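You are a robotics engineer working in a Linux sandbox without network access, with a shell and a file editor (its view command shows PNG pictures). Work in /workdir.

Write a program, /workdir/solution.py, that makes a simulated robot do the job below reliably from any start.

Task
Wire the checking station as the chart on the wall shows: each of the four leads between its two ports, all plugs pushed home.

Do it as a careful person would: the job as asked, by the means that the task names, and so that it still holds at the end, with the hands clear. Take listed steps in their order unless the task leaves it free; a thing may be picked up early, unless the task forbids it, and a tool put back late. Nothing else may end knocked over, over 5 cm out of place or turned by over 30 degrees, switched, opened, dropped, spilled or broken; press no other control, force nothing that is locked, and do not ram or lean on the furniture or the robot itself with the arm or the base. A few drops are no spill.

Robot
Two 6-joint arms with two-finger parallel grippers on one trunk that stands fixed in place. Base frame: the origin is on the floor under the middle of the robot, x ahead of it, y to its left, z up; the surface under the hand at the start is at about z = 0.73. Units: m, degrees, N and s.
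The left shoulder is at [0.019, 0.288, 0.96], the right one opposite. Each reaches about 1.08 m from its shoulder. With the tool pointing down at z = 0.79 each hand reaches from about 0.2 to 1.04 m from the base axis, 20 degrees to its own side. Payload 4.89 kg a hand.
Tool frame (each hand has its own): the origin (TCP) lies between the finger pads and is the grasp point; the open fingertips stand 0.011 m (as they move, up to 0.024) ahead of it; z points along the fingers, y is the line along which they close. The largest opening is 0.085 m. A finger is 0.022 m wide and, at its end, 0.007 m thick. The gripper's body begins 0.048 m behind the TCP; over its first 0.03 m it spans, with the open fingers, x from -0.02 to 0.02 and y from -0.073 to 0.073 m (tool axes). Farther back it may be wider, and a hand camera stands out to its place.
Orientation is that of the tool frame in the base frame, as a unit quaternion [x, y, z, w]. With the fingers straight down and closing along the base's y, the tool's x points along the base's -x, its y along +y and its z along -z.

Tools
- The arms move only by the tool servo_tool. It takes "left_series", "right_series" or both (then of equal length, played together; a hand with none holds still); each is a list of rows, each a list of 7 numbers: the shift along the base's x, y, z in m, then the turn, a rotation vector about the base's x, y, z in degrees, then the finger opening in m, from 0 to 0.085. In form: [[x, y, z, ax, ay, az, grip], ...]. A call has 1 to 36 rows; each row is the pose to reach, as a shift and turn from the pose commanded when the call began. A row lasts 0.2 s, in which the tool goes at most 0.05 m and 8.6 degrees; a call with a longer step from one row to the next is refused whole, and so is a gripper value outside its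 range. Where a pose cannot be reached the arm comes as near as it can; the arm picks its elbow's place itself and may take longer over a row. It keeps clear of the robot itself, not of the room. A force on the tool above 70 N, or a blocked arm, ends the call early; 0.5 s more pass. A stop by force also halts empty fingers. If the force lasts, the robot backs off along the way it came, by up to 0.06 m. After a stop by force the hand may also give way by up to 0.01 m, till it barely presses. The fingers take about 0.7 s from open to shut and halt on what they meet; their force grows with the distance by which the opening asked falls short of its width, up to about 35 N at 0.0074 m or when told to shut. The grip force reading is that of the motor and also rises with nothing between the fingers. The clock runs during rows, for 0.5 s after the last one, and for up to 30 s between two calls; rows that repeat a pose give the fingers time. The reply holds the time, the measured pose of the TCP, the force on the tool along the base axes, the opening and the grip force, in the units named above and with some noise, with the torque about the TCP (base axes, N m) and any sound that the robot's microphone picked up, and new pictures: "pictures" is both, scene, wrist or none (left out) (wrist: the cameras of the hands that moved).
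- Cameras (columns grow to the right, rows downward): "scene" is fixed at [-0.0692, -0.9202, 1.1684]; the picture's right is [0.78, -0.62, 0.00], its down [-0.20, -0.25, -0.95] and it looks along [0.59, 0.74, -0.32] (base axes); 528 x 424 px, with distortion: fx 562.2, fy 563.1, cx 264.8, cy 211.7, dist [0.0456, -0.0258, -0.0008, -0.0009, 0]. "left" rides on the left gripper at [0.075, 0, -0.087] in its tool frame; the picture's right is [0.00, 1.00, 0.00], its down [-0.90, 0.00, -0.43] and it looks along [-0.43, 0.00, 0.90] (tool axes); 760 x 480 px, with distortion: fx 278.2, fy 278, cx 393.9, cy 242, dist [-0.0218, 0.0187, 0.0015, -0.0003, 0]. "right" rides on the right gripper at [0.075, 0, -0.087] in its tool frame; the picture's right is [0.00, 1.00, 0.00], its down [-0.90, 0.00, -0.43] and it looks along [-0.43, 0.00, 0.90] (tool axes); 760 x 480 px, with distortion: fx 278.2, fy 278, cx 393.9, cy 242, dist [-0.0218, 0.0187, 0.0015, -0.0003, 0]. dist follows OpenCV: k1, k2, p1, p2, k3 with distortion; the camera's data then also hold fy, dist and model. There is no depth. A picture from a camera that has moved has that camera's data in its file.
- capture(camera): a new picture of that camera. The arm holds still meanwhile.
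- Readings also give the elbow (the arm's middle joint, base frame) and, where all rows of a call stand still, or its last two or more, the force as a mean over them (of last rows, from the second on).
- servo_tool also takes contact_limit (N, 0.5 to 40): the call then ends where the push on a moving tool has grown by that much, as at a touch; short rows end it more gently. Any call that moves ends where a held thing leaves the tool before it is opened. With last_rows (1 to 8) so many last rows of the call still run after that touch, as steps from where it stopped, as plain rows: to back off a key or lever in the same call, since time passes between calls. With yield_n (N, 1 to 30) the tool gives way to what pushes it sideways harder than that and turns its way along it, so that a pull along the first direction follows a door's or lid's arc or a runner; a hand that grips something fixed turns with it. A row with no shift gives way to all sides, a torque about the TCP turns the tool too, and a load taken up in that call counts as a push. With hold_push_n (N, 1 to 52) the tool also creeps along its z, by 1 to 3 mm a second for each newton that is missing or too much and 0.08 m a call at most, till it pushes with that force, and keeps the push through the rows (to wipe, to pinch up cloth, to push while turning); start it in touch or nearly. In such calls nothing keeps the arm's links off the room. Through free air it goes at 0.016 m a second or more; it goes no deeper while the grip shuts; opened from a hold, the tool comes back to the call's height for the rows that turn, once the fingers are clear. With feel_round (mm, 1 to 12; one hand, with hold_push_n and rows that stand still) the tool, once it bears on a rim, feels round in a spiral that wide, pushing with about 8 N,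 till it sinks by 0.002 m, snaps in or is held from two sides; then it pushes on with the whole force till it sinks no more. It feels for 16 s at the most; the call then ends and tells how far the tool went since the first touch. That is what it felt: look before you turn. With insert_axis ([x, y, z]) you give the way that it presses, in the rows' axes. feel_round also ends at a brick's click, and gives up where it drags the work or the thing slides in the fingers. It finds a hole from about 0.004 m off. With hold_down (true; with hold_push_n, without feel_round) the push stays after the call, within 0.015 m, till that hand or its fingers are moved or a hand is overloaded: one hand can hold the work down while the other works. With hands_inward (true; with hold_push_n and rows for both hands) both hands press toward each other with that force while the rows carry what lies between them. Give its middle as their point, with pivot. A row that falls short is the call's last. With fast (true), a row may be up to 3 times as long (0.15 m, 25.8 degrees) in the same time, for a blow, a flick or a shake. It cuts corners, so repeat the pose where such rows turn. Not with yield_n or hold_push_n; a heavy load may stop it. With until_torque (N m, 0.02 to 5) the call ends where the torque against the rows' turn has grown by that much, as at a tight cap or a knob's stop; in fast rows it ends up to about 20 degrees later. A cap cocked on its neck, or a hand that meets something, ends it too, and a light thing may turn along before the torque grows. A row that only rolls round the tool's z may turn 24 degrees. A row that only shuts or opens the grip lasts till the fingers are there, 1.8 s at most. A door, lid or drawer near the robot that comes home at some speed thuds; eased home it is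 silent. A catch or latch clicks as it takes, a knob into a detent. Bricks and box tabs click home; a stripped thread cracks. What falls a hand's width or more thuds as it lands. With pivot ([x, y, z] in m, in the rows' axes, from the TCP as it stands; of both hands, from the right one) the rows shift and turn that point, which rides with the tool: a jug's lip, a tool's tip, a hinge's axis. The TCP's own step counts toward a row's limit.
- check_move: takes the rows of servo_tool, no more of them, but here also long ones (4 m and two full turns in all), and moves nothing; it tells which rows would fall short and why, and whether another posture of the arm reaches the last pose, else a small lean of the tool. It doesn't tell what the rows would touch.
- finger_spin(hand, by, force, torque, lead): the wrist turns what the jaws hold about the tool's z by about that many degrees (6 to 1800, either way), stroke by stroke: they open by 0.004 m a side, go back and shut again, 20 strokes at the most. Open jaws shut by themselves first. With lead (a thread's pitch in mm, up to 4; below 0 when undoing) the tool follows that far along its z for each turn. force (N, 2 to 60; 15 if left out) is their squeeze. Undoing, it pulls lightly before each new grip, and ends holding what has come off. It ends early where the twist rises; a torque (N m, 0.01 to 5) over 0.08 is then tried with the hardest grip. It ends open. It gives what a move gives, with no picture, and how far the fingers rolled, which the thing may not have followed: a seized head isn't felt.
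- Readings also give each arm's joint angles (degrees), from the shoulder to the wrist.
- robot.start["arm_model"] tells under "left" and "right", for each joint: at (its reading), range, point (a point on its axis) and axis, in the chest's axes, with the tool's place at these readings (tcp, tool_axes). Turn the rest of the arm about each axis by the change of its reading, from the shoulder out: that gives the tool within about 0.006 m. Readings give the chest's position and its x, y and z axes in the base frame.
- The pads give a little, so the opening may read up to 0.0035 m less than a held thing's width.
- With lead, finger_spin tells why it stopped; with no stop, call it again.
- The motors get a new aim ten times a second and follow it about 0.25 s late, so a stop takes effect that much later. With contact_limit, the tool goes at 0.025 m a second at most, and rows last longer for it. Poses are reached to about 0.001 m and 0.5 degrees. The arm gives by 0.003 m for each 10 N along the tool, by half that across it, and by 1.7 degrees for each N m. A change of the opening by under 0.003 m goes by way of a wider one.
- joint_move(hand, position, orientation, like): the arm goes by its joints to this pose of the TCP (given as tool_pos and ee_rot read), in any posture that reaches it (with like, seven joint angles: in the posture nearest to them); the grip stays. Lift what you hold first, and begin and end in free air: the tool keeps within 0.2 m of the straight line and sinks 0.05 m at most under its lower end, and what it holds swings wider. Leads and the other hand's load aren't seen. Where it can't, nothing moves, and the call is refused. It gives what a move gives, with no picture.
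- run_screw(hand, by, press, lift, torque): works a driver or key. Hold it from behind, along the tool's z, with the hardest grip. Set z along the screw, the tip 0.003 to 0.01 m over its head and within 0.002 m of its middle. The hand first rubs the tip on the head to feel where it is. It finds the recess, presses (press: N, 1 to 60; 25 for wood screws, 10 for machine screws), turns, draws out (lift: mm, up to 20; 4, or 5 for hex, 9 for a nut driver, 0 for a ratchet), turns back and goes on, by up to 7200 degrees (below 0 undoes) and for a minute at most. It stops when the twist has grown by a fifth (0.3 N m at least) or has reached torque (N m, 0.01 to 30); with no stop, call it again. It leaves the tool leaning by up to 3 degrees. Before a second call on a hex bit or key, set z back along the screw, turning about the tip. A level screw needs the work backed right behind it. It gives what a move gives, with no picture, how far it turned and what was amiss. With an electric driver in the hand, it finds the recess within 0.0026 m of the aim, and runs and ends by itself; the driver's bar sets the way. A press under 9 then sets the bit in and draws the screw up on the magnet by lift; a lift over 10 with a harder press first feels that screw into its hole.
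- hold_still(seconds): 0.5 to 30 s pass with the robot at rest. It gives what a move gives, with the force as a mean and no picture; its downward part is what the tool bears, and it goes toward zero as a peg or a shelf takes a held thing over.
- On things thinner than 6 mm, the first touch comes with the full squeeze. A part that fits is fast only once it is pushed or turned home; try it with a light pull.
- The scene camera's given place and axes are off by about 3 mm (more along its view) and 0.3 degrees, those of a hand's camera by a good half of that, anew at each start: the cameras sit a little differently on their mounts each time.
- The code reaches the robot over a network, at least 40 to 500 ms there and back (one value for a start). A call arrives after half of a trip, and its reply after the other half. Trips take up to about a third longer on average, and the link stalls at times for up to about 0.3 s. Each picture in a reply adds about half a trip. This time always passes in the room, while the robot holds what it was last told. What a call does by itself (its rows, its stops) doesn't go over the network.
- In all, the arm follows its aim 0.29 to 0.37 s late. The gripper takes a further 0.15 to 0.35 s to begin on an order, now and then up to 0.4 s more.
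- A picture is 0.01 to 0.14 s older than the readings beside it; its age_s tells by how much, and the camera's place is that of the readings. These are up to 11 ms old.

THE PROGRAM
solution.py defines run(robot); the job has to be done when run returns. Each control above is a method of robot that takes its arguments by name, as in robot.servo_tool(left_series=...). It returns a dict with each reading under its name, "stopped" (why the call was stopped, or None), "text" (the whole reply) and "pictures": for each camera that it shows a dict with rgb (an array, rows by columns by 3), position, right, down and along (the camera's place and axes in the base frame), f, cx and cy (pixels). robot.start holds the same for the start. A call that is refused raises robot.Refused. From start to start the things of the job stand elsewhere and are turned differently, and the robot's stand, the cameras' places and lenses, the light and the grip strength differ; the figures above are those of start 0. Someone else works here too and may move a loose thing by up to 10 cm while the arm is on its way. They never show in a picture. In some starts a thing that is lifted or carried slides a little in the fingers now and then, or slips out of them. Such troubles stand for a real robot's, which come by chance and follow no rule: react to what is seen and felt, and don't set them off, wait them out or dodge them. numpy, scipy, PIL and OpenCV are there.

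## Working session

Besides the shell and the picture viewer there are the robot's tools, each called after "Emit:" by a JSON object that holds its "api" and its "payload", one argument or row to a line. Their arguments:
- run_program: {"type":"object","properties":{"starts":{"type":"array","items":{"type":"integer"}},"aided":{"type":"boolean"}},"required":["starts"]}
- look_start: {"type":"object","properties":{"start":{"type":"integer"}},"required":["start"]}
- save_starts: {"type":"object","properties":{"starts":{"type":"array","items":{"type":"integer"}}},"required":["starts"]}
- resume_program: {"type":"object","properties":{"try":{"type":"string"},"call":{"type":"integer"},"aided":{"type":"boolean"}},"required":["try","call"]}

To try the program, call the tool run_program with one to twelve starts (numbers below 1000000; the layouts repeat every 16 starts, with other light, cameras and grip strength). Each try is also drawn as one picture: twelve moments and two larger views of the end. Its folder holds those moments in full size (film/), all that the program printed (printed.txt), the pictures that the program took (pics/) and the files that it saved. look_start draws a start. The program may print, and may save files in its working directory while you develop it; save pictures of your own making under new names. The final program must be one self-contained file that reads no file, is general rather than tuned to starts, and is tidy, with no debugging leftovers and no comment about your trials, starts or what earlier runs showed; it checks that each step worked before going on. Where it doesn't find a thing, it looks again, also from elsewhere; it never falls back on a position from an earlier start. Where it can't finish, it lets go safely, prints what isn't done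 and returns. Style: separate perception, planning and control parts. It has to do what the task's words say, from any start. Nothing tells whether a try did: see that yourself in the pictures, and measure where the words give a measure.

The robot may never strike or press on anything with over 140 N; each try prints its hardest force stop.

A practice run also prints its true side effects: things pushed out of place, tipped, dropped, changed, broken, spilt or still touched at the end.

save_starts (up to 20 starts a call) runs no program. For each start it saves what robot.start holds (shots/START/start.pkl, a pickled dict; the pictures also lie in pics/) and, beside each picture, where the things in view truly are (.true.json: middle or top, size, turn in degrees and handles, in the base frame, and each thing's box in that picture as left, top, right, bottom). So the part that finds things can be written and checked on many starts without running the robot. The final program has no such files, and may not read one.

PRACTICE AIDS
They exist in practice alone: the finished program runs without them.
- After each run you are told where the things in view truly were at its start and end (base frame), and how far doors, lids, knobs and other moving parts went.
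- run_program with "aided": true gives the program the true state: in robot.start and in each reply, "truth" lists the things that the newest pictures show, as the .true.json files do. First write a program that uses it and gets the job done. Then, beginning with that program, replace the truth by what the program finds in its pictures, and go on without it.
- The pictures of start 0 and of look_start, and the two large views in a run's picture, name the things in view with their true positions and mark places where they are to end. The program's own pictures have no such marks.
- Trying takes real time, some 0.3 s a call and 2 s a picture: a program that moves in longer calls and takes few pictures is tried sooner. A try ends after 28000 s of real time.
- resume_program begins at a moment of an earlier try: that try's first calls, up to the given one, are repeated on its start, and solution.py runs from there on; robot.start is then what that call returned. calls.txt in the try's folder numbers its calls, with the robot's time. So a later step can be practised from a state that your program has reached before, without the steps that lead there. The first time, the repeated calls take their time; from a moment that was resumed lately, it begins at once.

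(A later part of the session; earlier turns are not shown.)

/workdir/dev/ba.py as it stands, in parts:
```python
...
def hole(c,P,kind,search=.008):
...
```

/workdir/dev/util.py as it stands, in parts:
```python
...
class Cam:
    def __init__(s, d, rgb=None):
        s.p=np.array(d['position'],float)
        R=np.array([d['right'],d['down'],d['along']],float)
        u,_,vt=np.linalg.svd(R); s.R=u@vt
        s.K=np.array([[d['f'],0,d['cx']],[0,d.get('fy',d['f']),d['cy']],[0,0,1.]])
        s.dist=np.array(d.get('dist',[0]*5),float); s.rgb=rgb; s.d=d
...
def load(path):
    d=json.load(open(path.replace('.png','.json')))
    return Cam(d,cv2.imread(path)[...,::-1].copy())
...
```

View /tmp/a.png

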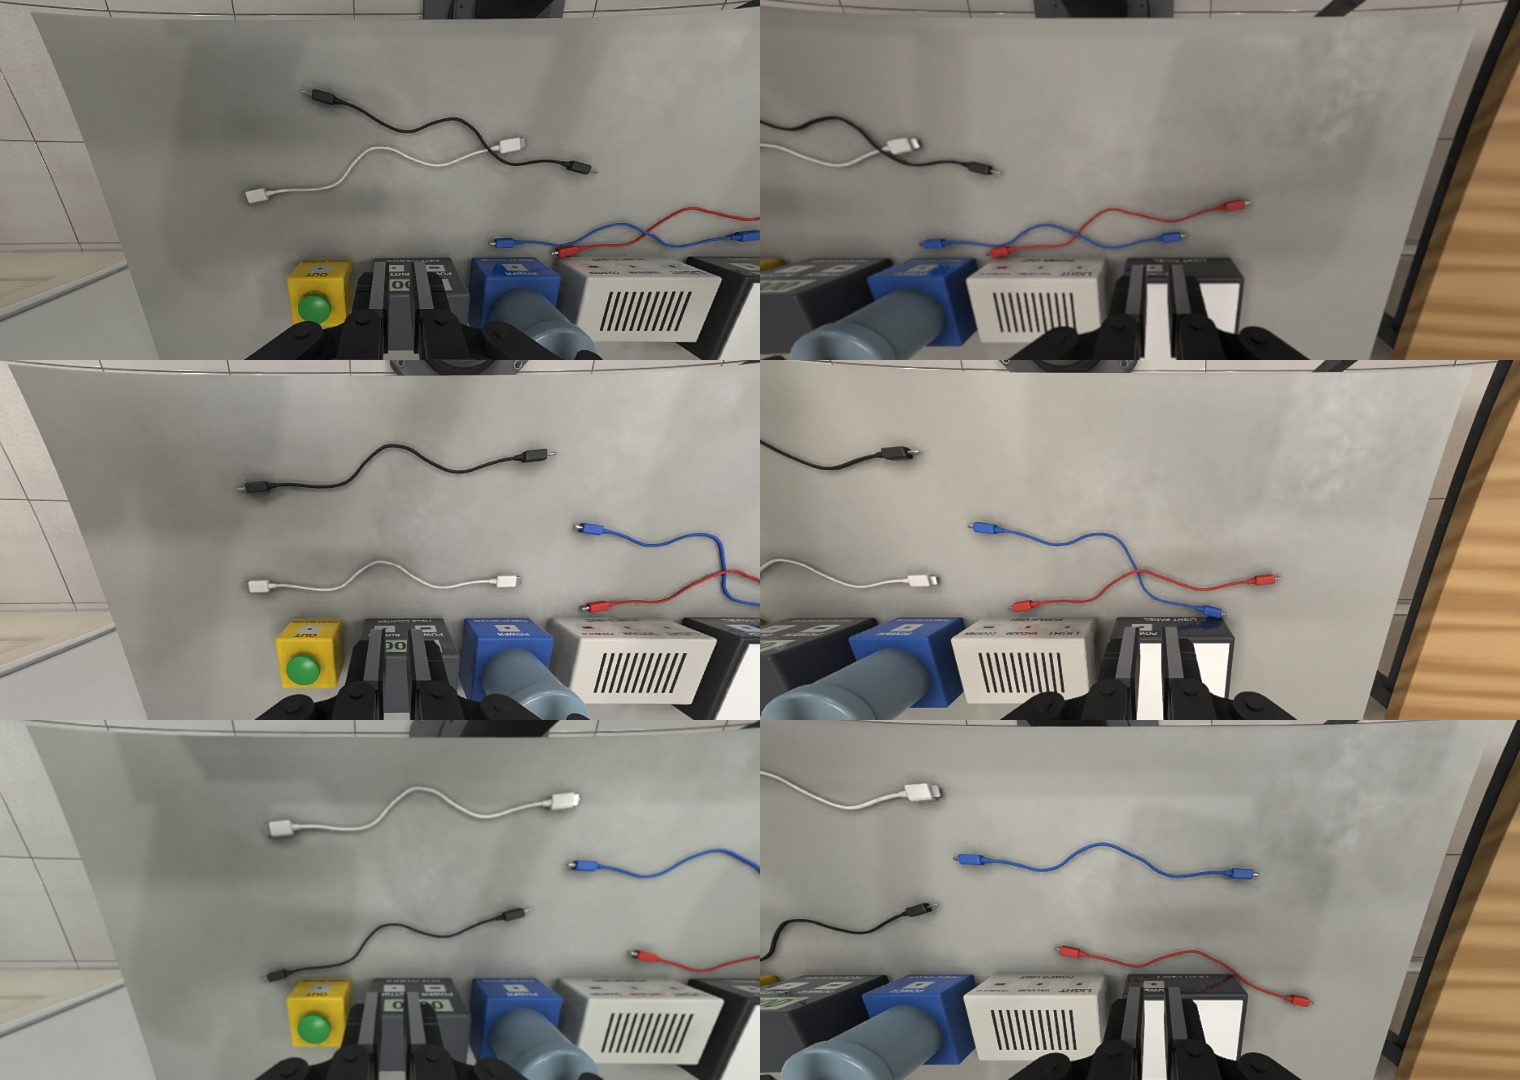

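```bash
mkdir -p /workdir/src; cd /workdir; df -h . /tmp | tail -2; cat > src/a_model.py <<'EOF'
"""Wire the checking station: plug each of the four leads into the two ports that the chart names.

Lengths are in metres and angles in degrees. Unless said otherwise, places are given in the station's
frame: its origin lies on the bench under the count button's port, x points into the devices' fronts,
y along the row to the left and z up. A pose is an array (x, y, z, yaw, lean, roll).
"""
from collections import namedtuple

import cv2
import numpy as np
from scipy import ndimage
from scipy.optimize import least_squares
from scipy.spatial.transform import Rotation

# ======================================================================================================
# The equipment
# ======================================================================================================

HANDS = ("left", "right")

# The chart on the wall: each lead with its two ports, the left one first.
CHART = {
    "red": ("light panel POWER", "power unit LIGHT"),
    "blue": ("power unit VACUUM", "thread vacuum POWER"),
    "white": ("power unit COUNTER", "piece counter POWER"),
    "black": ("piece counter BUTTON", "count button OUT"),
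}
LEAD_OF = {port: lead for lead, ports in CHART.items() for port in ports}

# Where along the row each port is looked for; its place is then measured.
PORT_ALONG = {
    "count button OUT": 0.0, "piece counter BUTTON": 0.102, "piece counter POWER": 0.157,
    "thread vacuum POWER": 0.268, "power unit COUNTER": 0.379, "power unit VACUUM": 0.433,
    "power unit LIGHT": 0.487, "light panel POWER": 0.588,
}
PORT_HEIGHT = 0.042
BUTTON_CAP = np.array([0.036, 0.0, 0.085])

# Boxes (x0, x1, y0, y1, z0, z1) round the devices.
DEVICES = np.array([
    [0.0, 0.072, -0.037, 0.037, 0.0, 0.071],    # count button
    [0.016, 0.056, -0.02, 0.02, 0.0, 0.094],    # its cap
    [0.0, 0.082, 0.071, 0.188, 0.0, 0.121],     # piece counter
    [0.0, 0.102, 0.219, 0.317, 0.0, 0.071],     # thread vacuum
    [0.007, 0.095, 0.224, 0.312, 0.0, 0.175],   # its drum
    [0.008, 0.066, 0.254, 0.282, 0.0, 0.218],   # its nozzle
    [0.0, 0.092, 0.349, 0.517, 0.0, 0.072],     # power unit
    [0.0, 0.122, 0.549, 0.707, 0.0, 0.073],     # light panel
])
WALL = np.array([0.228, 1.0, -2.0, 2.0, -1.0, 2.0])
BENCH = (-0.297, 0.17, -0.28, 0.94)             # x0, x1, y0, y1

# A plug: its body's width and height, its pin's length, and half the width and height of its hole.
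PlugKind = namedtuple("PlugKind", "width height pin hole")
KIND = {
    "red": PlugKind(0.013, 0.013, 0.0095, (0.0033, 0.0033)),
    "blue": PlugKind(0.013, 0.013, 0.0095, (0.0033, 0.0033)),
    "white": PlugKind(0.017, 0.011, 0.009, (0.0067, 0.003)),
    "black": PlugKind(0.013, 0.013, 0.014, (0.0023, 0.0023)),
}
HALF_BODY = 0.014      # from the middle of a plug's body to either end of it
SLEEVE_END = 0.024     # from that middle back to where the cable leaves the sleeve
CABLE_LENGTH = 0.335

# The hand's camera in the tool frame, and the angle between its view and the fingers.
CAMERA_PLACE = np.array([0.075, 0.0, -0.087])
CAMERA_PITCH = 25.5
TOOL_DOWN = np.diag([-1.0, 1.0, -1.0])


def heading(yaw):
    """The level unit vector at this yaw."""
    angle = np.radians(yaw)
    return np.stack([np.cos(angle), np.sin(angle), np.zeros_like(angle)], axis=-1)


def yaw_of(vector):
    return np.degrees(np.arctan2(vector[..., 1], vector[..., 0]))


def wrapped(angle):
    return (angle + 180.0) % 360.0 - 180.0


def attitude(pose):
    """Axes of a thing that is yawed, rolled about its heading and leant so that its nose rises."""
    pose = np.asarray(pose, float)
    angles = np.stack([pose[..., 3], pose[..., 5], -pose[..., 4]], axis=-1)
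    return Rotation.from_euler("ZXY", angles, degrees=True).as_matrix()


def pose_from(position, axes):
    yaw, roll, dip = Rotation.from_matrix(axes).as_euler("ZXY", degrees=True)
    return np.array([*position, yaw, -dip, roll])


def tool_axes(pose):
    """With all angles zero the fingers point down and the camera is on the robot's side of them."""
    return attitude(pose) @ TOOL_DOWN


def shifted(pose, by):
    return np.concatenate([pose[:3] + by, pose[3:]])


class Frame:
    """An upright frame within the robot's base frame."""

    def __init__(self, origin=(0.0, 0.0, 0.0), yaw=0.0):
        self.origin = np.array(origin, float)
        self.axes = Rotation.from_euler("z", yaw, degrees=True).as_matrix()

    def local(self, points):
        return (np.asarray(points, float) - self.origin) @ self.axes

    def base(self, points):
        return np.asarray(points, float) @ self.axes.T + self.origin
EOF
cat > src/b_perception.py <<'EOF'


# ======================================================================================================
# Perception
# ======================================================================================================

class View:
    """A picture with its camera's place in a frame, corrected by the mount error (shift, rotation vector)."""

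    def __init__(self, picture, frame, mount=np.zeros(6)):
        self.picture = picture
        self.rgb = np.asarray(picture["rgb"])
        u, _, vt = np.linalg.svd(np.array([picture["right"], picture["down"], picture["along"]], float))
        axes = u @ vt
        self.position = frame.local(picture["position"] + mount[:3] @ axes)
        self.axes = Rotation.from_rotvec(mount[3:], degrees=True).as_matrix() @ axes @ frame.axes
        self.focal = np.array([picture["f"], picture.get("fy", picture["f"])], float)
        self.centre = np.array([picture["cx"], picture["cy"]], float)
        self.dist = np.array(picture.get("dist", np.zeros(5)), float)

    def project(self, points):
        """Pixels (column, row) of points; far outside the picture for those behind the camera."""
        seen = (np.asarray(points, float) - self.position) @ self.axes.T
        depth = np.maximum(seen[..., 2], 1e-6)
        x, y = np.clip(seen[..., 0] / depth, -3, 3), np.clip(seen[..., 1] / depth, -3, 3)
        k1, k2, p1, p2, k3 = self.dist
        r2 = x * x + y * y
        gain = 1 + r2 * (k1 + r2 * (k2 + r2 * k3))
        bent = np.stack([x * gain + 2 * p1 * x * y + p2 * (r2 + 2 * x * x),
                         y * gain + 2 * p2 * x * y + p1 * (r2 + 2 * y * y)], axis=-1)
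        return np.where(((seen[..., 2] > 0.01) & (r2 < 4))[..., None], bent * self.focal + self.centre, -1e3)

    def on_level(self, pixel, height):
        """The point at this height that a pixel shows."""
        matrix = np.array([[self.focal[0], 0, self.centre[0]], [0, self.focal[1], self.centre[1]], [0, 0, 1]])
        x, y = cv2.undistortPoints(np.array(pixel, float).reshape(1, 1, 2), matrix, self.dist)[0, 0]
        ray = np.array([x, y, 1.0]) @ self.axes
        return self.position + ray * (height - self.position[2]) / ray[2]

    def sample(self, pixels):
        pixels = pixels.astype(np.float32)
        return cv2.remap(self.rgb, pixels[..., 0], pixels[..., 1], cv2.INTER_CUBIC).astype(np.float32)

    def shows(self, pixels):
        """Which pixels lie in the picture and clear of the hand's own fingers (opened by 0.035 at most)."""
        height, width = self.rgb.shape[:2]
        u, v = pixels[..., 0], pixels[..., 1]
        x, y = (u - self.centre[0]) / self.focal[0], (v - self.centre[1]) / self.focal[1]
        fingers = (y > 0.04) & (np.abs(x) < np.maximum(0.29, 0.29 + 1.6 * (y - 0.17)))
        return (u > 2) & (v > 2) & (u < width - 3) & (v < height - 3) & ~fingers


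def box_corners(box):
    return np.array([[x, y, z] for x in box[0:2] for y in box[2:4] for z in box[4:6]])


def ramp(value, low, high):
    return np.clip((value - low) / (high - low), 0.0, 1.0)


def find_button(view, height):
    """The middle of the count button's green cap, known by the yellow box round it; None if it is not seen."""
    hue, saturation, value = cv2.split(cv2.cvtColor(cv2.GaussianBlur(view.rgb, (0, 0), 1), cv2.COLOR_RGB2HSV))
    green = (hue >= 45) & (hue <= 85) & (saturation > 100) & (value > 25)
    yellow = (hue >= 17) & (hue <= 35) & (saturation > 150) & (value > 40)
    count, _, stats, centres = cv2.connectedComponentsWithStats(green.astype(np.uint8))
    for blob in sorted(range(1, count), key=lambda k: -stats[k, 4]):
        left, top, width, rows, area = stats[blob]
        around = yellow[max(top - rows, 0):top + 2 * rows, max(left - width, 0):left + 2 * width]
        rim = np.array([[left - 2, top + rows + 2], [left + width + 2, top + rows + 2]], float)
        if area > 60 and around.sum() > area and view.shows(rim).all():
            return view.on_level(centres[blob], height)
    return None


def find_hole(view, guess, lead, reach):
    """The pixel of a port's dark hole within reach of the guess, on the plane of the fronts; else None."""
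    step, half_rows, half_columns = 0.00025, 38, 46
    count = int(reach / step) + half_columns
    z, y = np.mgrid[-count:count + 1, -count:count + 1] * step
    pixels = view.project(guess + np.stack([np.zeros_like(y), y, z], axis=-1))
    sight = guess - view.position
    if not view.shows(pixels[count, count]) or sight[0] < 0.45 * np.linalg.norm(sight):
        return None
    z, y = np.mgrid[-half_rows:half_rows + 1, -half_columns:half_columns + 1] * step
    half_width, half_height = KIND[lead].hole
    if half_width == half_height:
        plate = np.hypot(y, z) > half_width
    else:
        plate = (np.abs(y) > half_width) | (np.abs(z) > half_height)
    template = cv2.GaussianBlur(plate.astype(np.float32), (0, 0), 2.5)
    match = cv2.matchTemplate(view.sample(pixels).mean(axis=2), template, cv2.TM_CCOEFF_NORMED)
    row, column = np.unravel_index(match.argmax(), match.shape)
    if match[row, column] < 0.85 or not (0 < row < match.shape[0] - 1 and 0 < column < match.shape[1] - 1):
        return None

    def peak(before, at, after):
        return 0.5 * (before - after) / (before - 2 * at + after)

    offset = [0.0, column + peak(*match[row, column - 1:column + 2]) + half_columns - count,
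              row + peak(*match[row - 1:row + 2, column]) + half_rows - count]
    return view.project(guess + np.array(offset) * step)


Sighting = namedtuple("Sighting", "hand picture port pixel")


def fit_ports(sightings, frame):
    """The ports' places and both cameras' mount errors that explain the sightings best.

    The ports share one line, given by its shift and yaw within the frame. Returns the station's frame,
    the ports in it, the mount errors and each sighting's miss in pixels.
    """
    names = list(PORT_ALONG)
    along = np.array([PORT_ALONG[name] for name in names])
    spread = np.concatenate([np.tile([2.5, 2.5, 2.5, 0.25, 0.25, 0.25], 2), [30, 30, 10, 3], np.full(len(names), 5)])

    def unpack(x):
        mounts = {hand: x[6 * k:6 * k + 6] * [1e-3, 1e-3, 1e-3, 1, 1, 1] for k, hand in enumerate(HANDS)}
        station = Frame(frame.base(x[12:15] * 1e-3), yaw_of(frame.axes[:, 0]) + x[15])
        ports = {name: np.array([0.0, y, PORT_HEIGHT]) for name, y in zip(names, along + x[16:] * 1e-3)}
        return station, ports, mounts

    def misses(x):
        station, ports, mounts = unpack(x)
        views = {id(s.picture): s for s in sightings}
        views = {key: View(s.picture, station, mounts[s.hand]) for key, s in views.items()}
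        return np.array([views[id(s.picture)].project(ports[s.port]) - s.pixel for s in sightings])

    best = least_squares(lambda x: np.concatenate([misses(x).ravel() / 0.25, x / spread]),
                         np.zeros(len(spread)), loss="soft_l1", f_scale=2.0).x
    return (*unpack(best), np.linalg.norm(misses(best), axis=1))


def plug_outline(lead):
    """Points round a plug's top face, body and sleeve, about the body's middle with x toward the pin."""
    half = np.array([HALF_BODY, KIND[lead].width / 2, KIND[lead].height / 2])
    signs = box_corners([-1, 1, -1, 1, -1, 1])
    rounding = 0.0015
    body = np.vstack([signs * (half - rounding * (1 - axis)) for axis in np.eye(3)])
    top = signs[signs[:, 2] > 0] * (half - [rounding, rounding, 0.0])
    angles = np.linspace(0, 2 * np.pi, 8, endpoint=False)
    sleeve = np.vstack([np.stack([np.full(8, x), radius * np.cos(angles), radius * np.sin(angles)], axis=1)
                        for x, radius in ((-HALF_BODY, 0.0042), (-SLEEVE_END, 0.003))])
    return top, body, sleeve


Plug = namedtuple("Plug", "lead pose quality cable map")


class BenchMap:
    """A picture laid out on the bench's plane, with how much each cell looks like each lead (0 to 1)."""

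    LEVEL = 0.003

    def __init__(self, view, bounds=BENCH, cell=0.001):
        self.view, self.cell = view, cell
        self.corner = np.array([bounds[0], bounds[2]])
        x, y = np.meshgrid(np.arange(bounds[0], bounds[1], cell), np.arange(bounds[2], bounds[3], cell),
                           indexing="ij")
        pixels = view.project(np.stack([x, y, np.full_like(x, self.LEVEL)], axis=-1))
        hidden = np.zeros(x.shape, np.uint8)
        for box in DEVICES:
            self.fill(hidden, box_corners(box + [-0.002, 0.002, -0.002, 0.002, 0.0, 0.002]))
        on_bench = (x >= BENCH[0]) & (x <= BENCH[1]) & (y >= BENCH[2]) & (y <= BENCH[3])
        self.seen = view.shows(pixels) & on_bench & (hidden == 0)
        self.likeness = self.colours(view.sample(pixels))
        self.occupied = np.max(list(self.likeness.values()), axis=0)

    def colours(self, rgb):
        if not self.seen.any():
            return {lead: np.zeros(self.seen.shape, np.float32) for lead in CHART}
        rgb = cv2.GaussianBlur(rgb / np.median(rgb[self.seen], axis=0), (0, 0), 0.0006 / self.cell)
        skip = int(round(0.003 / self.cell))
        nearest = ndimage.distance_transform_edt(~self.seen[::skip, ::skip], return_distances=False,
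                                                 return_indices=True)
        grey = np.clip(rgb[::skip, ::skip].mean(axis=2)[tuple(nearest)] * 128, 1, 255).astype(np.uint8)
        bench = cv2.resize(cv2.medianBlur(grey, 19).astype(np.float32) / 128, self.seen.shape[::-1])
        red, green, blue = np.moveaxis(rgb / bench[..., None], 2, 0)
        brightest, darkest = np.max([red, green, blue], axis=0), np.min([red, green, blue], axis=0)
        likeness = {
            "red": ramp((red - np.maximum(green, blue)) / (brightest + 0.3), 0.08, 0.36),
            "blue": ramp((blue - red) / (brightest + 0.3), 0.08, 0.36),
            "white": ramp(darkest, 1.03, 1.19),
            "black": ramp(1 - brightest - 1.5 * (brightest - darkest - 0.05).clip(0), 0.25, 0.6),
        }
        return {lead: (value * self.seen).astype(np.float32) for lead, value in likeness.items()}

    def cells(self, points):
        """The cells (row, column, unrounded) in which points appear, whatever their height."""
        points, eye = np.asarray(points, float), self.view.position
        stretch = (eye[2] - self.LEVEL) / np.maximum(eye[2] - points[..., 2:], 0.01)
        return (eye[:2] + (points[..., :2] - eye[:2]) * stretch - self.corner) / self.cell

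    def fill(self, canvas, points, origin=(0, 0)):
        outline = cv2.convexHull(np.round((self.cells(points) - origin)[:, ::-1] * 16).astype(np.int32))
        cv2.fillConvexPoly(canvas, outline, 255, cv2.LINE_AA, 4)

    def read(self, layer, places):
        """A layer's values at places (x, y) on the bench."""
        cells = (np.asarray(places)[..., :2] - self.corner) / self.cell
        return ndimage.map_coordinates(layer, np.moveaxis(cells, -1, 0), order=1, output=np.float32)

    def overlap(self, lead, pose):
        """How well a plug at this pose covers the cells of its colour, from -1 to 1."""
        size = int(0.09 / self.cell)
        origin = np.round(self.cells(pose[:3])).astype(int) - size // 2
        patch = cv2.getRectSubPix(self.likeness[lead], (size, size), tuple((origin + (size - 1) / 2)[::-1]))
        top, whole = np.zeros((2, size, size), np.uint8)
        axes = attitude(pose)
        for canvas, points in zip((top, whole, whole), plug_outline(lead)):
            self.fill(canvas, pose[:3] + points @ axes.T, origin)
        vote = 2 * patch - 1
        if lead == "white":     # its shaded sides need not be any brighter than the bench
            return ((top * np.minimum(vote, 0)).sum() + (whole * np.maximum(vote, 0)).sum()) / max(whole.sum(), 1)
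        return (whole * vote).sum() / max(whole.sum(), 1)

    def fit_plug(self, lead, pose):
        """The pose near this one at which a lying plug fits best, and its overlap."""
        best = self.overlap(lead, pose)
        for shift, turn in ((0.003, 12.0), (0.0015, 6.0), (0.0006, 2.5), (0.0003, 1.0)):
            for _ in range(6):
                steps = [[*(heading(pose[3] + side) * shift), 0, 0, 0] for side in (0, 90, 180, 270)]
                trials = pose + np.array(steps + [[0, 0, 0, turn, 0, 0], [0, 0, 0, -turn, 0, 0]])
                scores = [self.overlap(lead, trial) for trial in trials]
                if max(scores) <= best:
                    break
                best, pose = max(scores), trials[int(np.argmax(scores))]
        return pose, best

    def trace(self, lead, pose):
        """Points 0.004 apart along the cable from a plug's sleeve on, as far as it can be followed."""
        step, turns = 0.004, np.array([-24.0, -12.0, -5.0, 0.0, 5.0, 12.0, 24.0])
        layer = np.maximum(self.likeness[lead], 0.3 * self.occupied)
        paths = (pose[:3] - heading(pose[3]) * SLEEVE_END)[None, None, :2]
        yaws, scores = np.array([pose[3] + 180.0]), np.zeros(1)
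        for _ in range(int(CABLE_LENGTH / step)):
            parent = np.repeat(np.arange(len(yaws)), len(turns))
            turn = np.tile(turns, len(yaws))
            yaws = yaws[parent] + turn
            ends = paths[parent, -1] + heading(yaws)[:, :2] * step
            flank = heading(yaws + 90)[:, :2] * 0.0012
            gain = np.mean([self.read(layer, ends + side * flank) for side in (-1, 0, 1)], axis=0)
            scores = scores[parent] + gain - (turn / 45) ** 2
            order = np.argsort(-scores)
            _, first = np.unique(np.round(np.column_stack([ends / 0.001, yaws / 10])[order]), axis=0,
                                 return_index=True)
            keep = order[np.sort(first)[:60]]
            paths = np.concatenate([paths[parent[keep]], ends[keep, None]], axis=1)
            yaws, scores = yaws[keep], scores[keep]
        found = np.flatnonzero(self.read(self.likeness[lead], paths[0]) > 0.3)
        gaps = np.flatnonzero(np.diff(np.concatenate([[0], found, [10 ** 6]])) > 7)
        return paths[0, :found[gaps[0] - 1] + 1 if gaps[0] else 1]

    def plugs(self, lead):
        """The plugs of this lead that lie in view, the surest first."""
        solid = cv2.blur(self.likeness[lead], (int(0.011 / self.cell),) * 2)
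        rows, columns = np.indices(solid.shape, sparse=True)
        found = []
        for _ in range(5):
            row, column = np.unravel_index(solid.argmax(), solid.shape)
            if solid[row, column] < 0.6:
                break
            height = KIND[lead].height / 2
            place = np.array([*(self.corner + np.array([row, column]) * self.cell), self.LEVEL])
            place += (self.view.position - place) * (height - self.LEVEL) / (self.view.position[2] - self.LEVEL)
            starts = [np.array([*(place + heading(yaw) * slide), yaw, 0, 0])
                      for yaw in np.arange(0.0, 180.0, 20.0) for slide in (-0.007, 0.0, 0.007)]
            pose, _ = self.fit_plug(lead, max(starts, key=lambda start: self.overlap(lead, start)))
            ways = [self.fit_plug(lead, pose + [0, 0, 0, turn, 0, 0]) for turn in (0, 180)]
            ways = [Plug(lead, pose, quality, self.trace(lead, pose), self) for pose, quality in ways]
            plug = max(ways, key=lambda way: way.quality + 0.03 * min(len(way.cable), 20))
            apart = all(np.linalg.norm(plug.pose[:2] - other.pose[:2]) > 0.012 for other in found)
            if plug.quality > 0.35 and len(plug.cable) > 3 and apart:
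                found.append(plug)
            for middle in ((row, column), self.cells(plug.pose[:3])):
                solid[np.hypot(rows - middle[0], columns - middle[1]) < 0.018 / self.cell] = 0
        return sorted(found, key=lambda plug: -plug.quality)
EOF
cat > dev/lib.py <<'EOF'
import glob,pickle,json,time
exec(''.join(open(f).read() for f in sorted(glob.glob('/workdir/src/*.py'))))
def save(p,im): cv2.imwrite(p,np.ascontiguousarray(im[...,::-1]) if im.ndim==3 else im)
def paint(m,plugs=(),extra=()):
    L=m.likeness; im=np.zeros(m.seen.shape+(3,),np.float32)+np.where(m.seen,90,40)[...,None]
    for k,c in (('white',(255,255,255)),('black',(0,0,0)),('red',(255,0,0)),('blue',(0,90,255))):
        im=im*(1-L[k][...,None])+L[k][...,None]*np.array(c)
    im=np.ascontiguousarray(im.astype(np.uint8))
    px=lambda P:np.round(((np.asarray(P)[...,:2]-m.corner)/m.cell)[...,::-1]).astype(np.int32)
    for p in plugs:
        h=cv2.convexHull(np.round(m.cells(p.pose[:3]+plug_outline(p.lead)[1]@attitude(p.pose).T)[:,::-1]).astype(np.int32))
        cv2.polylines(im,[h],True,(0,255,0),1); cv2.polylines(im,[px([p.pose[:3],p.pose[:3]+heading(p.pose[3])*.03])],False,(255,255,0),1)
        for q in px(p.cable)[::2]: cv2.circle(im,tuple(int(v) for v in q),1,(0,255,0),-1)
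    for e in extra: cv2.polylines(im,[px(e)],False,(255,0,255),2)
    return im
EOF
cat > dev/t5.py <<'EOF'
exec(open('dev/lib.py').read())
rows=[]
for s in (0,2,6):
    b,log=pickle.load(open(f'runs/005_start{s}/views.pkl','rb'))
    v=View(log[0],Frame()); cap=find_button(v,.815); print('cap',cap)
    fr=Frame(np.array([*(cap if cap is not None else [.742,-.33])[:2],.73])-BUTTON_CAP*[1,1,0]); S=[]; t=time.time()
    for d in log:
        if d['tag']!='cal': continue
        for n,y in PORT_ALONG.items():
            px=find_hole(View(d,fr),np.array([0,y,PORT_HEIGHT]),LEAD_OF[n],.012)
            if px is not None: S.append(Sighting(d['hand'],d,n,px))
    print(len(S))
    st,ports,mounts,miss=fit_ports(S,fr); print(st.origin.round(4),yaw_of(st.axes[:,0]).round(2),[round(float(p[1]),4) for p in ports.values()],miss.max().round(2),time.time()-t)
    T=[t for c in ('scene','left','right') for t in json.load(open(f'shots/{s}/pics/000_{c}.true.json'))['things'] if 'plug' in t['name']]
    row=[]
    for d in log:
        if d['tag']!='top': continue
        t=time.time(); m=BenchMap(View(d,st,mounts[d['hand']])); t1=time.time(); P=[p for l in CHART for p in m.plugs(l)]; print('time',t1-t,time.time()-t1)
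        for p in P:
            c=st.base(p.pose[:3]); tr=min(T,key=lambda t:np.linalg.norm(t['centre']-c)); u=heading(tr['yaw']+90.); e=c-tr['centre']
            print('  ',p.lead,tr['name'][:5],'q %.2f n %d along %.1f side %.1f yaw %.1f'%(p.quality,len(p.cable),e@u*1e3,np.cross(u,e)[2]*1e3,wrapped(p.pose[3]-tr['yaw']-90)))
        im=paint(m,P)[:380]; row.append(im[:,:900] if d['hand']=='right' else im[:,-900:])
    rows.append(np.hstack(row))
save('/tmp/a.png',np.vstack(rows))
EOF
python3 dev/t5.py
```

```text
/dev/vda        252G  1.6G   80G   2% /
/dev/vda        252G  1.6G   80G   2% /
cap [ 0.58950808 -0.42401934  0.815     ]
17
[ 0.5552 -0.4286  0.73  ] 0.06 [0.0004, 0.102, 0.1566, 0.2683, 0.3786, 0.433, 0.487, 0.588] 0.42 1.1286253929138184
time 0.6506791114807129 4.246384382247925
   blue blue  q 0.77 n 84 along -1.9 side 2.1 yaw 1.0
   blue blue  q 0.53 n 84 along -7.6 side -1.3 yaw -3.0
   white white q 0.72 n 84 along -2.9 side 1.3 yaw 1.0
   white white q 0.70 n 84 along 0.4 side -1.9 yaw -1.0
   black black q 0.74 n 84 along -4.8 side 2.9 yaw -1.0
   black black q 0.62 n 84 along -2.7 side -1.5 yaw 1.5
time 0.3231513500213623 4.011329174041748
   red red l q 0.70 n 84 along -1.8 side -1.1 yaw -1.0
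   blue blue  q 0.77 n 84 along 0.3 side 1.9 yaw 3.0
   blue blue  q 0.74 n 84 along -1.5 side -0.6 yaw 0.5
   white white q 0.70 n 40 along 2.4 side -2.0 yaw -5.5
   black black q 0.57 n 66 along -2.0 side -1.3 yaw 1.5
cap None
18
[ 0.7042 -0.3281  0.7296] -0.02 [-0.002, 0.102, 0.157, 0.268, 0.3793, 0.4336, 0.487, 0.5892] 0.29 0.7239959239959717
time 0.36232733726501465 3.246016502380371
   red red l q 0.71 n 52 along -0.9 side 0.1 yaw 0.0
   blue blue  q 0.68 n 74 along -2.9 side -0.7 yaw 0.5
   white white q 0.72 n 84 along -0.4 side -1.9 yaw 2.0
   white white q 0.67 n 84 along -0.6 side 1.0 yaw -1.5
   black black q 0.69 n 84 along -2.9 side 1.2 yaw -1.0
   black black q 0.56 n 84 along -4.1 side 0.7 yaw 2.5
time 0.4664266109466553 2.8550827503204346
   red red l q 0.79 n 84 along -0.3 side -0.3 yaw 1.5
   red red l q 0.73 n 84 along -0.2 side 0.4 yaw 0.5
   blue blue  q 0.74 n 84 along -0.8 side -1.2 yaw 2.5
   white white q 0.67 n 49 along 2.3 side 2.1 yaw 3.5
   black black q 0.65 n 34 along -0.9 side 0.5 yaw -2.0
cap [ 0.54409927 -0.3804935   0.815     ]
17
[ 0.5041 -0.378   0.7298] -0.12 [-0.0004, 0.102, 0.1567, 0.2683, 0.3792, 0.433, 0.487, 0.5883] 0.32 0.859748363494873
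time 0.4035775661468506 2.332343816757202
   red red l q 0.64 n 35 along -5.9 side 0.6 yaw -3.0
   blue blue  q 0.63 n 54 along -5.0 side 0.1 yaw 1.5
   white white q 0.70 n 84 along -2.3 side -0.1 yaw -1.0
   white white q 0.68 n 84 along 5.0 side -0.4 yaw 3.0
   black black q 0.51 n 84 along -3.5 side 0.2 yaw -1.5
   black black q 0.46 n 84 along -5.4 side -0.8 yaw 1.0
time 0.22423982620239258 2.423650026321411
   red red l q 0.77 n 84 along -0.7 side 1.4 yaw 0.5
   red red l q 0.76 n 84 along 0.2 side -1.5 yaw -1.0
   blue blue  q 0.77 n 84 along -0.3 side -0.8 yaw 0.0
   blue blue  q 0.76 n 84 along -1.3 side 0.6 yaw 0.0
   white white q 0.62 n 39 along 2.0 side -0.7 yaw -3.0
   black black q 0.63 n 62 along -3.0 side -0.4 yaw -2.5
```

View /tmp/a.png

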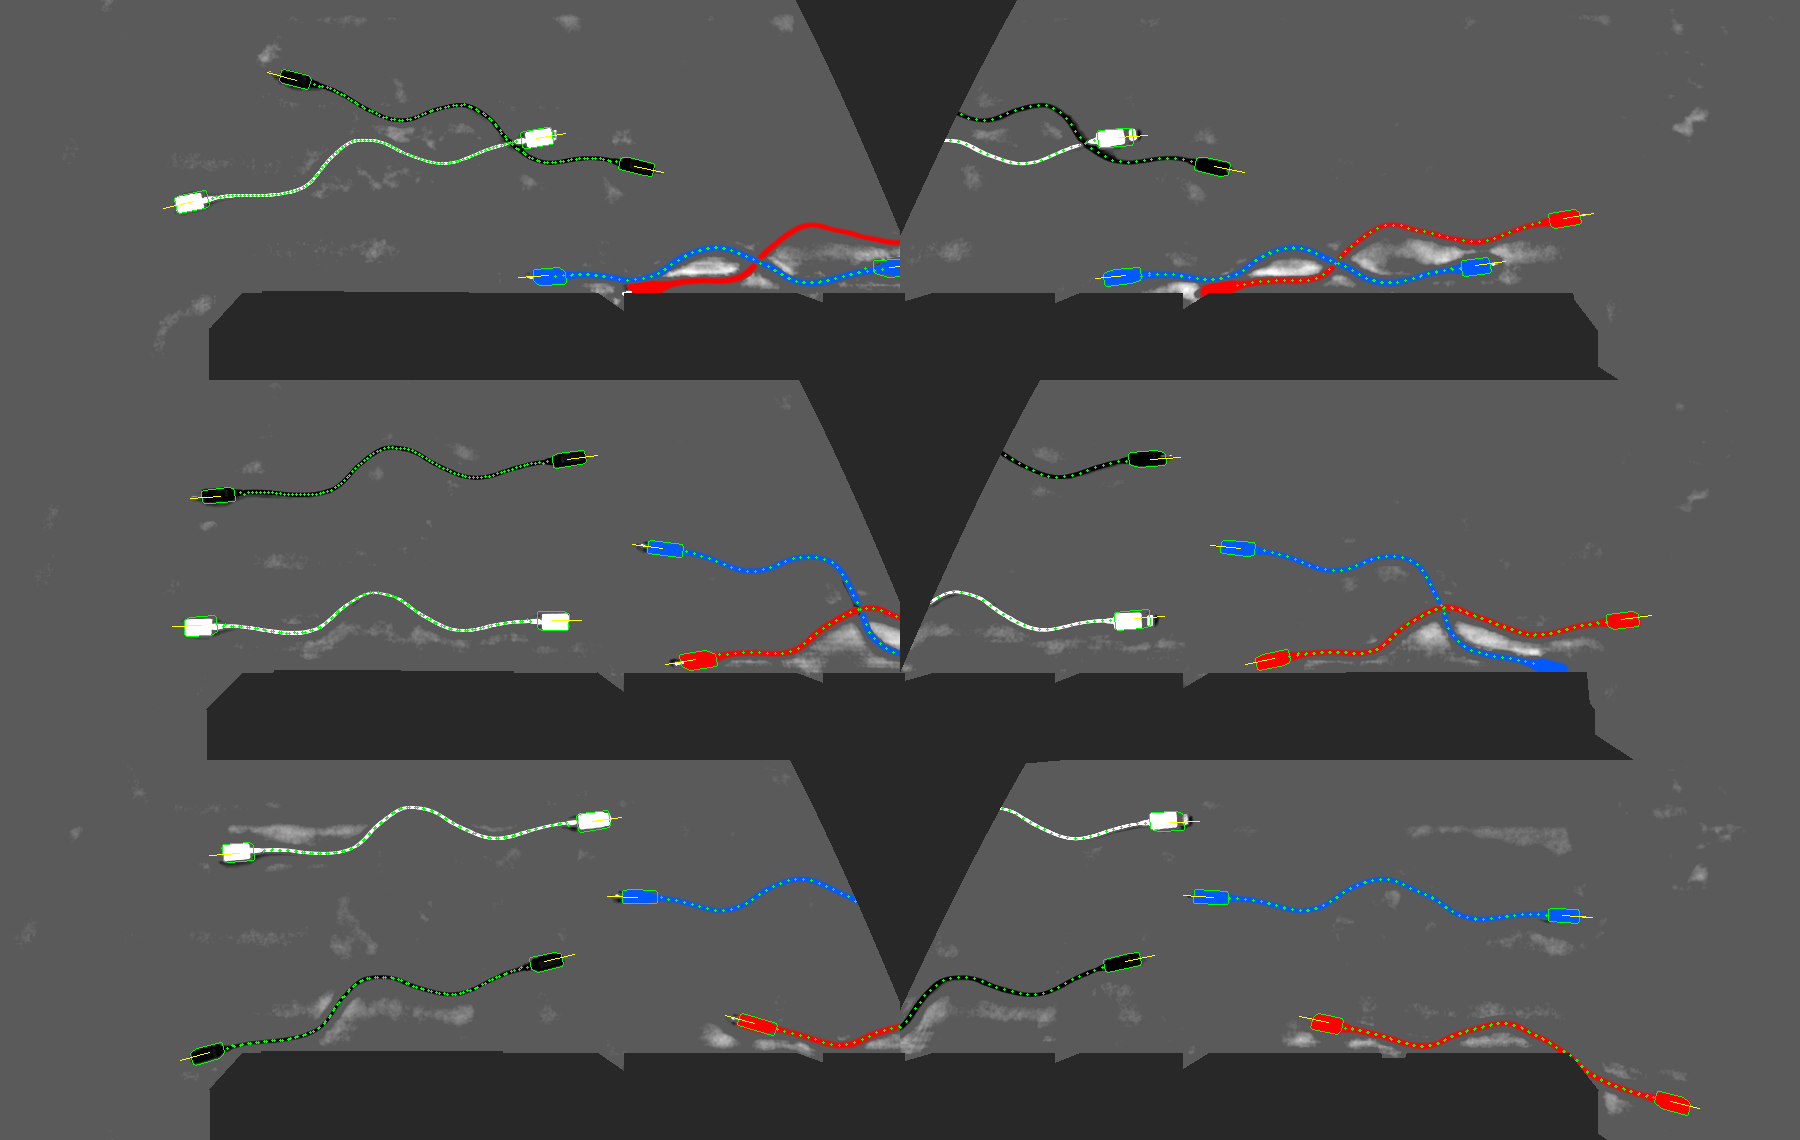

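```bash
cd /workdir; python3 - <<'EOF'
s=open('src/b_perception.py').read()
a=s.index("    def __init__(self, view, bounds=BENCH, cell=0.001):"); b=s.index("    def cells(self, points):")
s=s[:a]+'''    def __init__(self, view, fixtures, bounds=BENCH, cell=0.001):
        self.view, self.cell = view, cell
        self.corner = np.array([bounds[0], bounds[2]])
        x, y = np.meshgrid(np.arange(bounds[0], bounds[1], cell), np.arange(bounds[2], bounds[3], cell),
                           indexing="ij")
        pixels = view.project(np.stack([x, y, np.full_like(x, self.LEVEL)], axis=-1))
        hidden = np.zeros(x.shape, np.uint8)
        for box in fixtures:
            self.fill(hidden, box_corners(box + [-0.001, 0.002, -0.002, 0.002, 0.0, 0.002]))
        on_bench = (x >= BENCH[0]) & (x <= BENCH[1]) & (y >= BENCH[2]) & (y <= BENCH[3])
        self.seen = view.shows(pixels) & on_bench & (hidden == 0)
        self.likeness = {lead: np.zeros(x.shape, np.float32) for lead in CHART}
        if self.seen.mean() > 0.05:
            rgb = view.sample(pixels)
            rgb = cv2.GaussianBlur(rgb / np.median(rgb[self.seen], axis=0), (0, 0), 0.0006 / cell)
            rough = colour_likeness(rgb / self.brightness(rgb, self.seen))
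            dark = np.max([rough["red"], rough["blue"], rough["black"]], axis=0) > 0.4
            bare = self.seen & (ndimage.distance_transform_edt(~(dark & self.seen)) * cell > 0.007)
            likeness = colour_likeness(rgb / self.brightness(rgb, bare if bare.any() else self.seen))
            self.likeness = {lead: layer * self.seen for lead, layer in likeness.items()}
        self.occupied = np.max(list(self.likeness.values()), axis=0)

    def brightness(self, rgb, bare):
        """The bare bench's brightness round each cell, which follows the shadows on it."""
        skip = int(round(0.003 / self.cell))
        nearest = ndimage.distance_transform_edt(~bare[::skip, ::skip], return_distances=False, return_indices=True)
        grey = np.clip(rgb[::skip, ::skip].mean(axis=2)[tuple(nearest)] * 128, 1, 255).astype(np.uint8)
        return cv2.resize(cv2.medianBlur(grey, 19).astype(np.float32) / 128, bare.shape[::-1])[..., None]

'''+s[b:]
s=s.replace('''def plug_outline(lead):''','''def colour_likeness(rgb):
    """How much each pixel looks like each lead (0 to 1), given colours in which the background is 1."""
    red, green, blue = np.moveaxis(rgb.astype(np.float32), -1, 0)
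    brightest, darkest = np.max([red, green, blue], axis=0), np.min([red, green, blue], axis=0)
    return {
        "red": ramp((red - np.maximum(green, blue)) / (brightest + 0.3), 0.08, 0.36),
        "blue": ramp((blue - red) / (brightest + 0.3), 0.08, 0.36),
        "white": ramp(darkest, 1.04, 1.2),
        "black": ramp(1 - brightest - 1.5 * (brightest - darkest - 0.05).clip(0), 0.3, 0.66),
    }


def plug_outline(lead):''')
s=s.replace('''        self.occupied = np.max(list(self.likeness.values()), axis=0)
''','''        self.occupied = np.max(list(self.likeness.values()), axis=0)
        self.votes = {lead: (2 * layer - 1 + 0.7 * (self.occupied - layer)) * self.seen
                      for lead, layer in self.likeness.items()}
''')
s=s.replace('''patch = cv2.getRectSubPix(self.likeness[lead], (size, size)''','''vote = cv2.getRectSubPix(self.votes[lead], (size, size)''').replace("        vote = 2 * patch - 1\n","")
s=s.replace('''        solid = cv2.blur(self.likeness[lead], (int(0.011 / self.cell),) * 2)''','''        solid = cv2.blur(self.votes[lead], (int(0.011 / self.cell),) * 2)''').replace("solid[row, column] < 0.6","solid[row, column] < 0.3").replace("< 0.018 / self.cell] = 0","< 0.018 / self.cell] = -1")
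s=s.replace("def plug_outline(lead):","@lru_cache\ndef plug_outline(lead):")
s=s.replace("    def plugs(self, lead):","    def plugs(self, lead, tries=5):").replace("        for _ in range(5):\n            row,","        for _ in range(tries):\n            row,")
open('src/b_perception.py','w').write(s)
s=open('src/a_model.py').read().replace("from collections import namedtuple\n","from collections import namedtuple\nfrom functools import lru_cache\n")
open('src/a_model.py','w').write(s)
EOF
cat > src/c_planning.py <<'EOF'


# ======================================================================================================
# Planning
# ======================================================================================================

LEAN = 25.0            # a hand that holds a plug leans back by this much, to clear the tall devices
FINGER_REACH = 0.024   # how far the nearly shut fingers reach past the TCP
FINGER_HALF = 0.011    # half a finger's width
GRIP_AHEAD = 0.009     # how far ahead of the TCP the middle of a gripped plug's body lies
TRAVEL_HEIGHT = 0.088  # a TCP this high carries fingers and plug over the seated plugs and their cables
HIGH = 0.295           # a TCP this high is over everything on the bench
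NARROW = 0.02          # the fingers' opening on the way and round a cable


def touch_height(lean):
    """The TCP's height at which the fingertips just clear the bench."""
    return FINGER_REACH * np.cos(np.radians(lean)) + FINGER_HALF * abs(np.sin(np.radians(lean))) + 0.0002


def at_height(pose, height):
    return np.array([pose[0], pose[1], height, *pose[3:]])


def grasp_pose(plug_pose):
    x, y, _ = plug_pose[:3] - heading(plug_pose[3]) * GRIP_AHEAD
    return np.array([x, y, touch_height(LEAN), wrapped(plug_pose[3]), LEAN, 0.0])


def plugging_pose(port, lead, gap, held=None):
    """The hand's pose that puts a held plug's body this far before the port.

    held is the plug's place relative to the TCP (ahead, above) and how much its nose has risen.
    """
    ahead, above, rise = held or (GRIP_AHEAD, KIND[lead].height / 2 - touch_height(LEAN), 0.0)
    offset = attitude([0, 0, 0, 0, -rise, 0]) @ [ahead, 0.0, above]
    return np.array([*(port - [HALF_BODY + gap, 0.0, 0.0] - offset), 0.0, LEAN - rise, 0.0])


def viewing_pose(target, distance, bearing, elevation, roll=0.0):
    """The hand's pose that points its camera at the target."""
    sight = attitude([0, 0, 0, bearing, -elevation, 0])
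    axes = sight @ attitude([0, 0, 0, 0, 0, roll]) @ attitude([0, 0, 0, 0, 90 - CAMERA_PITCH, 0])
    return pose_from(target - sight[:, 0] * distance - axes @ TOOL_DOWN @ CAMERA_PLACE, axes)


def lookout_pose(along, out=-0.085):
    """A pose from which the camera sees the bench from its edge to the devices."""
    return np.array([out, along, HIGH, 0.0, -7.0, 0.0])


def between(waypoints, shift=0.02, turn=7.0):
    """Poses along straight legs through the waypoints, the first one left out."""
    poses = []
    for start, end in zip(waypoints, waypoints[1:]):
        leg = end - start
        count = int(np.ceil(max(np.linalg.norm(leg[:3]) / shift, np.abs(leg[3:]).sum() / turn, 1)))
        poses += [start + leg * k / count for k in range(1, count + 1)]
    return np.array(poses)


@lru_cache
def hand_shape(opening):
    """Points on the outside of the hand and its camera in the tool frame."""
    half = opening / 2
    z, half_x, half_y = np.array([
        (-0.09, 0.02, 0.064), (-0.065, 0.02, 0.066), (-0.048, 0.02, half + 0.045), (-0.024, 0.018, half + 0.033),
        (-0.01, 0.012, half + 0.016), (0.01, FINGER_HALF, half + 0.014), (FINGER_REACH, FINGER_HALF, half + 0.007),
    ]).T
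    rim = [(x, y) for x in (-1, 1) for y in np.linspace(-1, 1, 9)] + [(0, -1), (0, 1)]
    points = [(x * np.interp(level, z, half_x), y * np.interp(level, z, half_y), level)
              for level in np.linspace(z[0], z[-1], 16) for x, y in rim]
    points += [(0.04 * np.cos(angle), 0.04 * np.sin(angle), level)
               for level in np.linspace(-0.2, -0.088, 7) for angle in np.linspace(0, 2 * np.pi, 16, endpoint=False)]
    for x0, x1 in ((-0.06, -0.04), (0.062, 0.096)):     # the block on one side, the camera on the other
        points += [(x, y, level) for x in (x0, x1) for y in (-0.018, 0, 0.018) for level in (-0.115, -0.097, -0.079)]
    return np.array(points)


def distance_to(boxes, points):
    points = points[..., None, :]
    outside = np.maximum(np.maximum(boxes[:, 0::2] - points, points - boxes[:, 1::2]), 0.0)
    return np.sqrt((outside ** 2).sum(axis=-1).min(axis=-1))


class Arm:
    """One arm's kinematics in a frame, from the robot's own model of it."""

    def __init__(self, model, reading, frame):
        chest = np.array(reading["chest axes"], float) @ frame.axes
        origin = frame.local(reading["chest position"])
        joints = [k for k, axis in enumerate(model["axis"]) if any(axis)]
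        self.axes = np.array(model["axis"], float)[joints] @ chest
        self.axes /= np.linalg.norm(self.axes, axis=1, keepdims=True)
        self.points = np.array(model["point"], float)[joints] @ chest + origin
        self.rest = np.radians(np.array(model["at"], float)[joints])
        self.limits = np.radians(np.array(model["range"], float)[joints])
        self.tcp = np.array(model["tcp"], float) @ chest + origin
        self.tool = (np.array(model["tool_axes"], float) @ chest).T

    def chain(self, angles):
        """For rows of joint angles: the TCP, the tool's axes, and each joint's point and axis."""
        turn, shift = np.tile(np.eye(3), (len(angles), 1, 1)), np.zeros((len(angles), 3))
        points, axes = [], []
        for k in range(len(self.axes)):
            axes.append(turn @ self.axes[k])
            points.append(turn @ self.points[k] + shift)
            joint = Rotation.from_rotvec(axes[-1] * (angles[:, k:k + 1] - self.rest[k])).as_matrix()
            turn = joint @ turn
            shift = np.einsum("nij,nj->ni", joint, shift - points[-1]) + points[-1]
        return turn @ self.tcp + shift, turn @ self.tool, np.stack(points, axis=1), np.stack(axes, axis=1)

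    def solve(self, poses):
        """Joint angles for the poses in the arm's present kind of posture, and which poses they reach."""
        goal = tool_axes(poses)
        angles = np.tile(self.rest, (len(poses), 1))
        angles[:, -1] += np.radians(poses[:, 3]) * np.sign(self.axes[-1, 2])
        for _ in range(25):
            tcp, tool, points, axes = self.chain(angles)
            error = np.hstack([poses[:, :3] - tcp,
                               0.3 * Rotation.from_matrix(goal @ tool.transpose(0, 2, 1)).as_rotvec()])
            miss = np.linalg.norm(error, axis=1)
            if miss.max() < 3e-4:
                break
            jacobian = np.concatenate([np.cross(axes, tcp[:, None] - points), 0.3 * axes], axis=2)
            normal = jacobian @ jacobian.transpose(0, 2, 1) + 2e-4 * np.eye(6)
            step = np.linalg.solve(normal, jacobian @ error[..., None])[..., 0]
            angles += step / np.maximum(np.abs(step).max(axis=1, keepdims=True) / 0.35, 1.0)
        spare = np.radians([3, 3, 2, 3, 3, 4])
        within = (angles > self.limits[:, 0] + spare) & (angles < self.limits[:, 1] - spare)
        bent = (angles[:, 2] > np.radians(18)) & (np.abs(np.sin(angles[:, 4])) > 0.25)
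        return angles, (miss < 1e-3) & within.all(axis=1) & bent

    def balls(self, angles):
        """Middles and radii of balls that cover the forearm and the wrist."""
        tcp, tool, points, _ = self.chain(angles)
        elbow, first, second, third = points[:, 2], points[:, 3], points[:, 4], tcp - 0.242 * tool[:, :, 2]
        middles = [first, second, third, (first + second) / 2, (second + third) / 2]
        middles += [first + (elbow - first) * part for part in (0.15, 0.3, 0.5)]
        return np.stack(middles, axis=1), np.array([0.062, 0.062, 0.062, 0.045, 0.045, 0.05, 0.05, 0.05])


Pick = namedtuple("Pick", "hand plug port opening cost")
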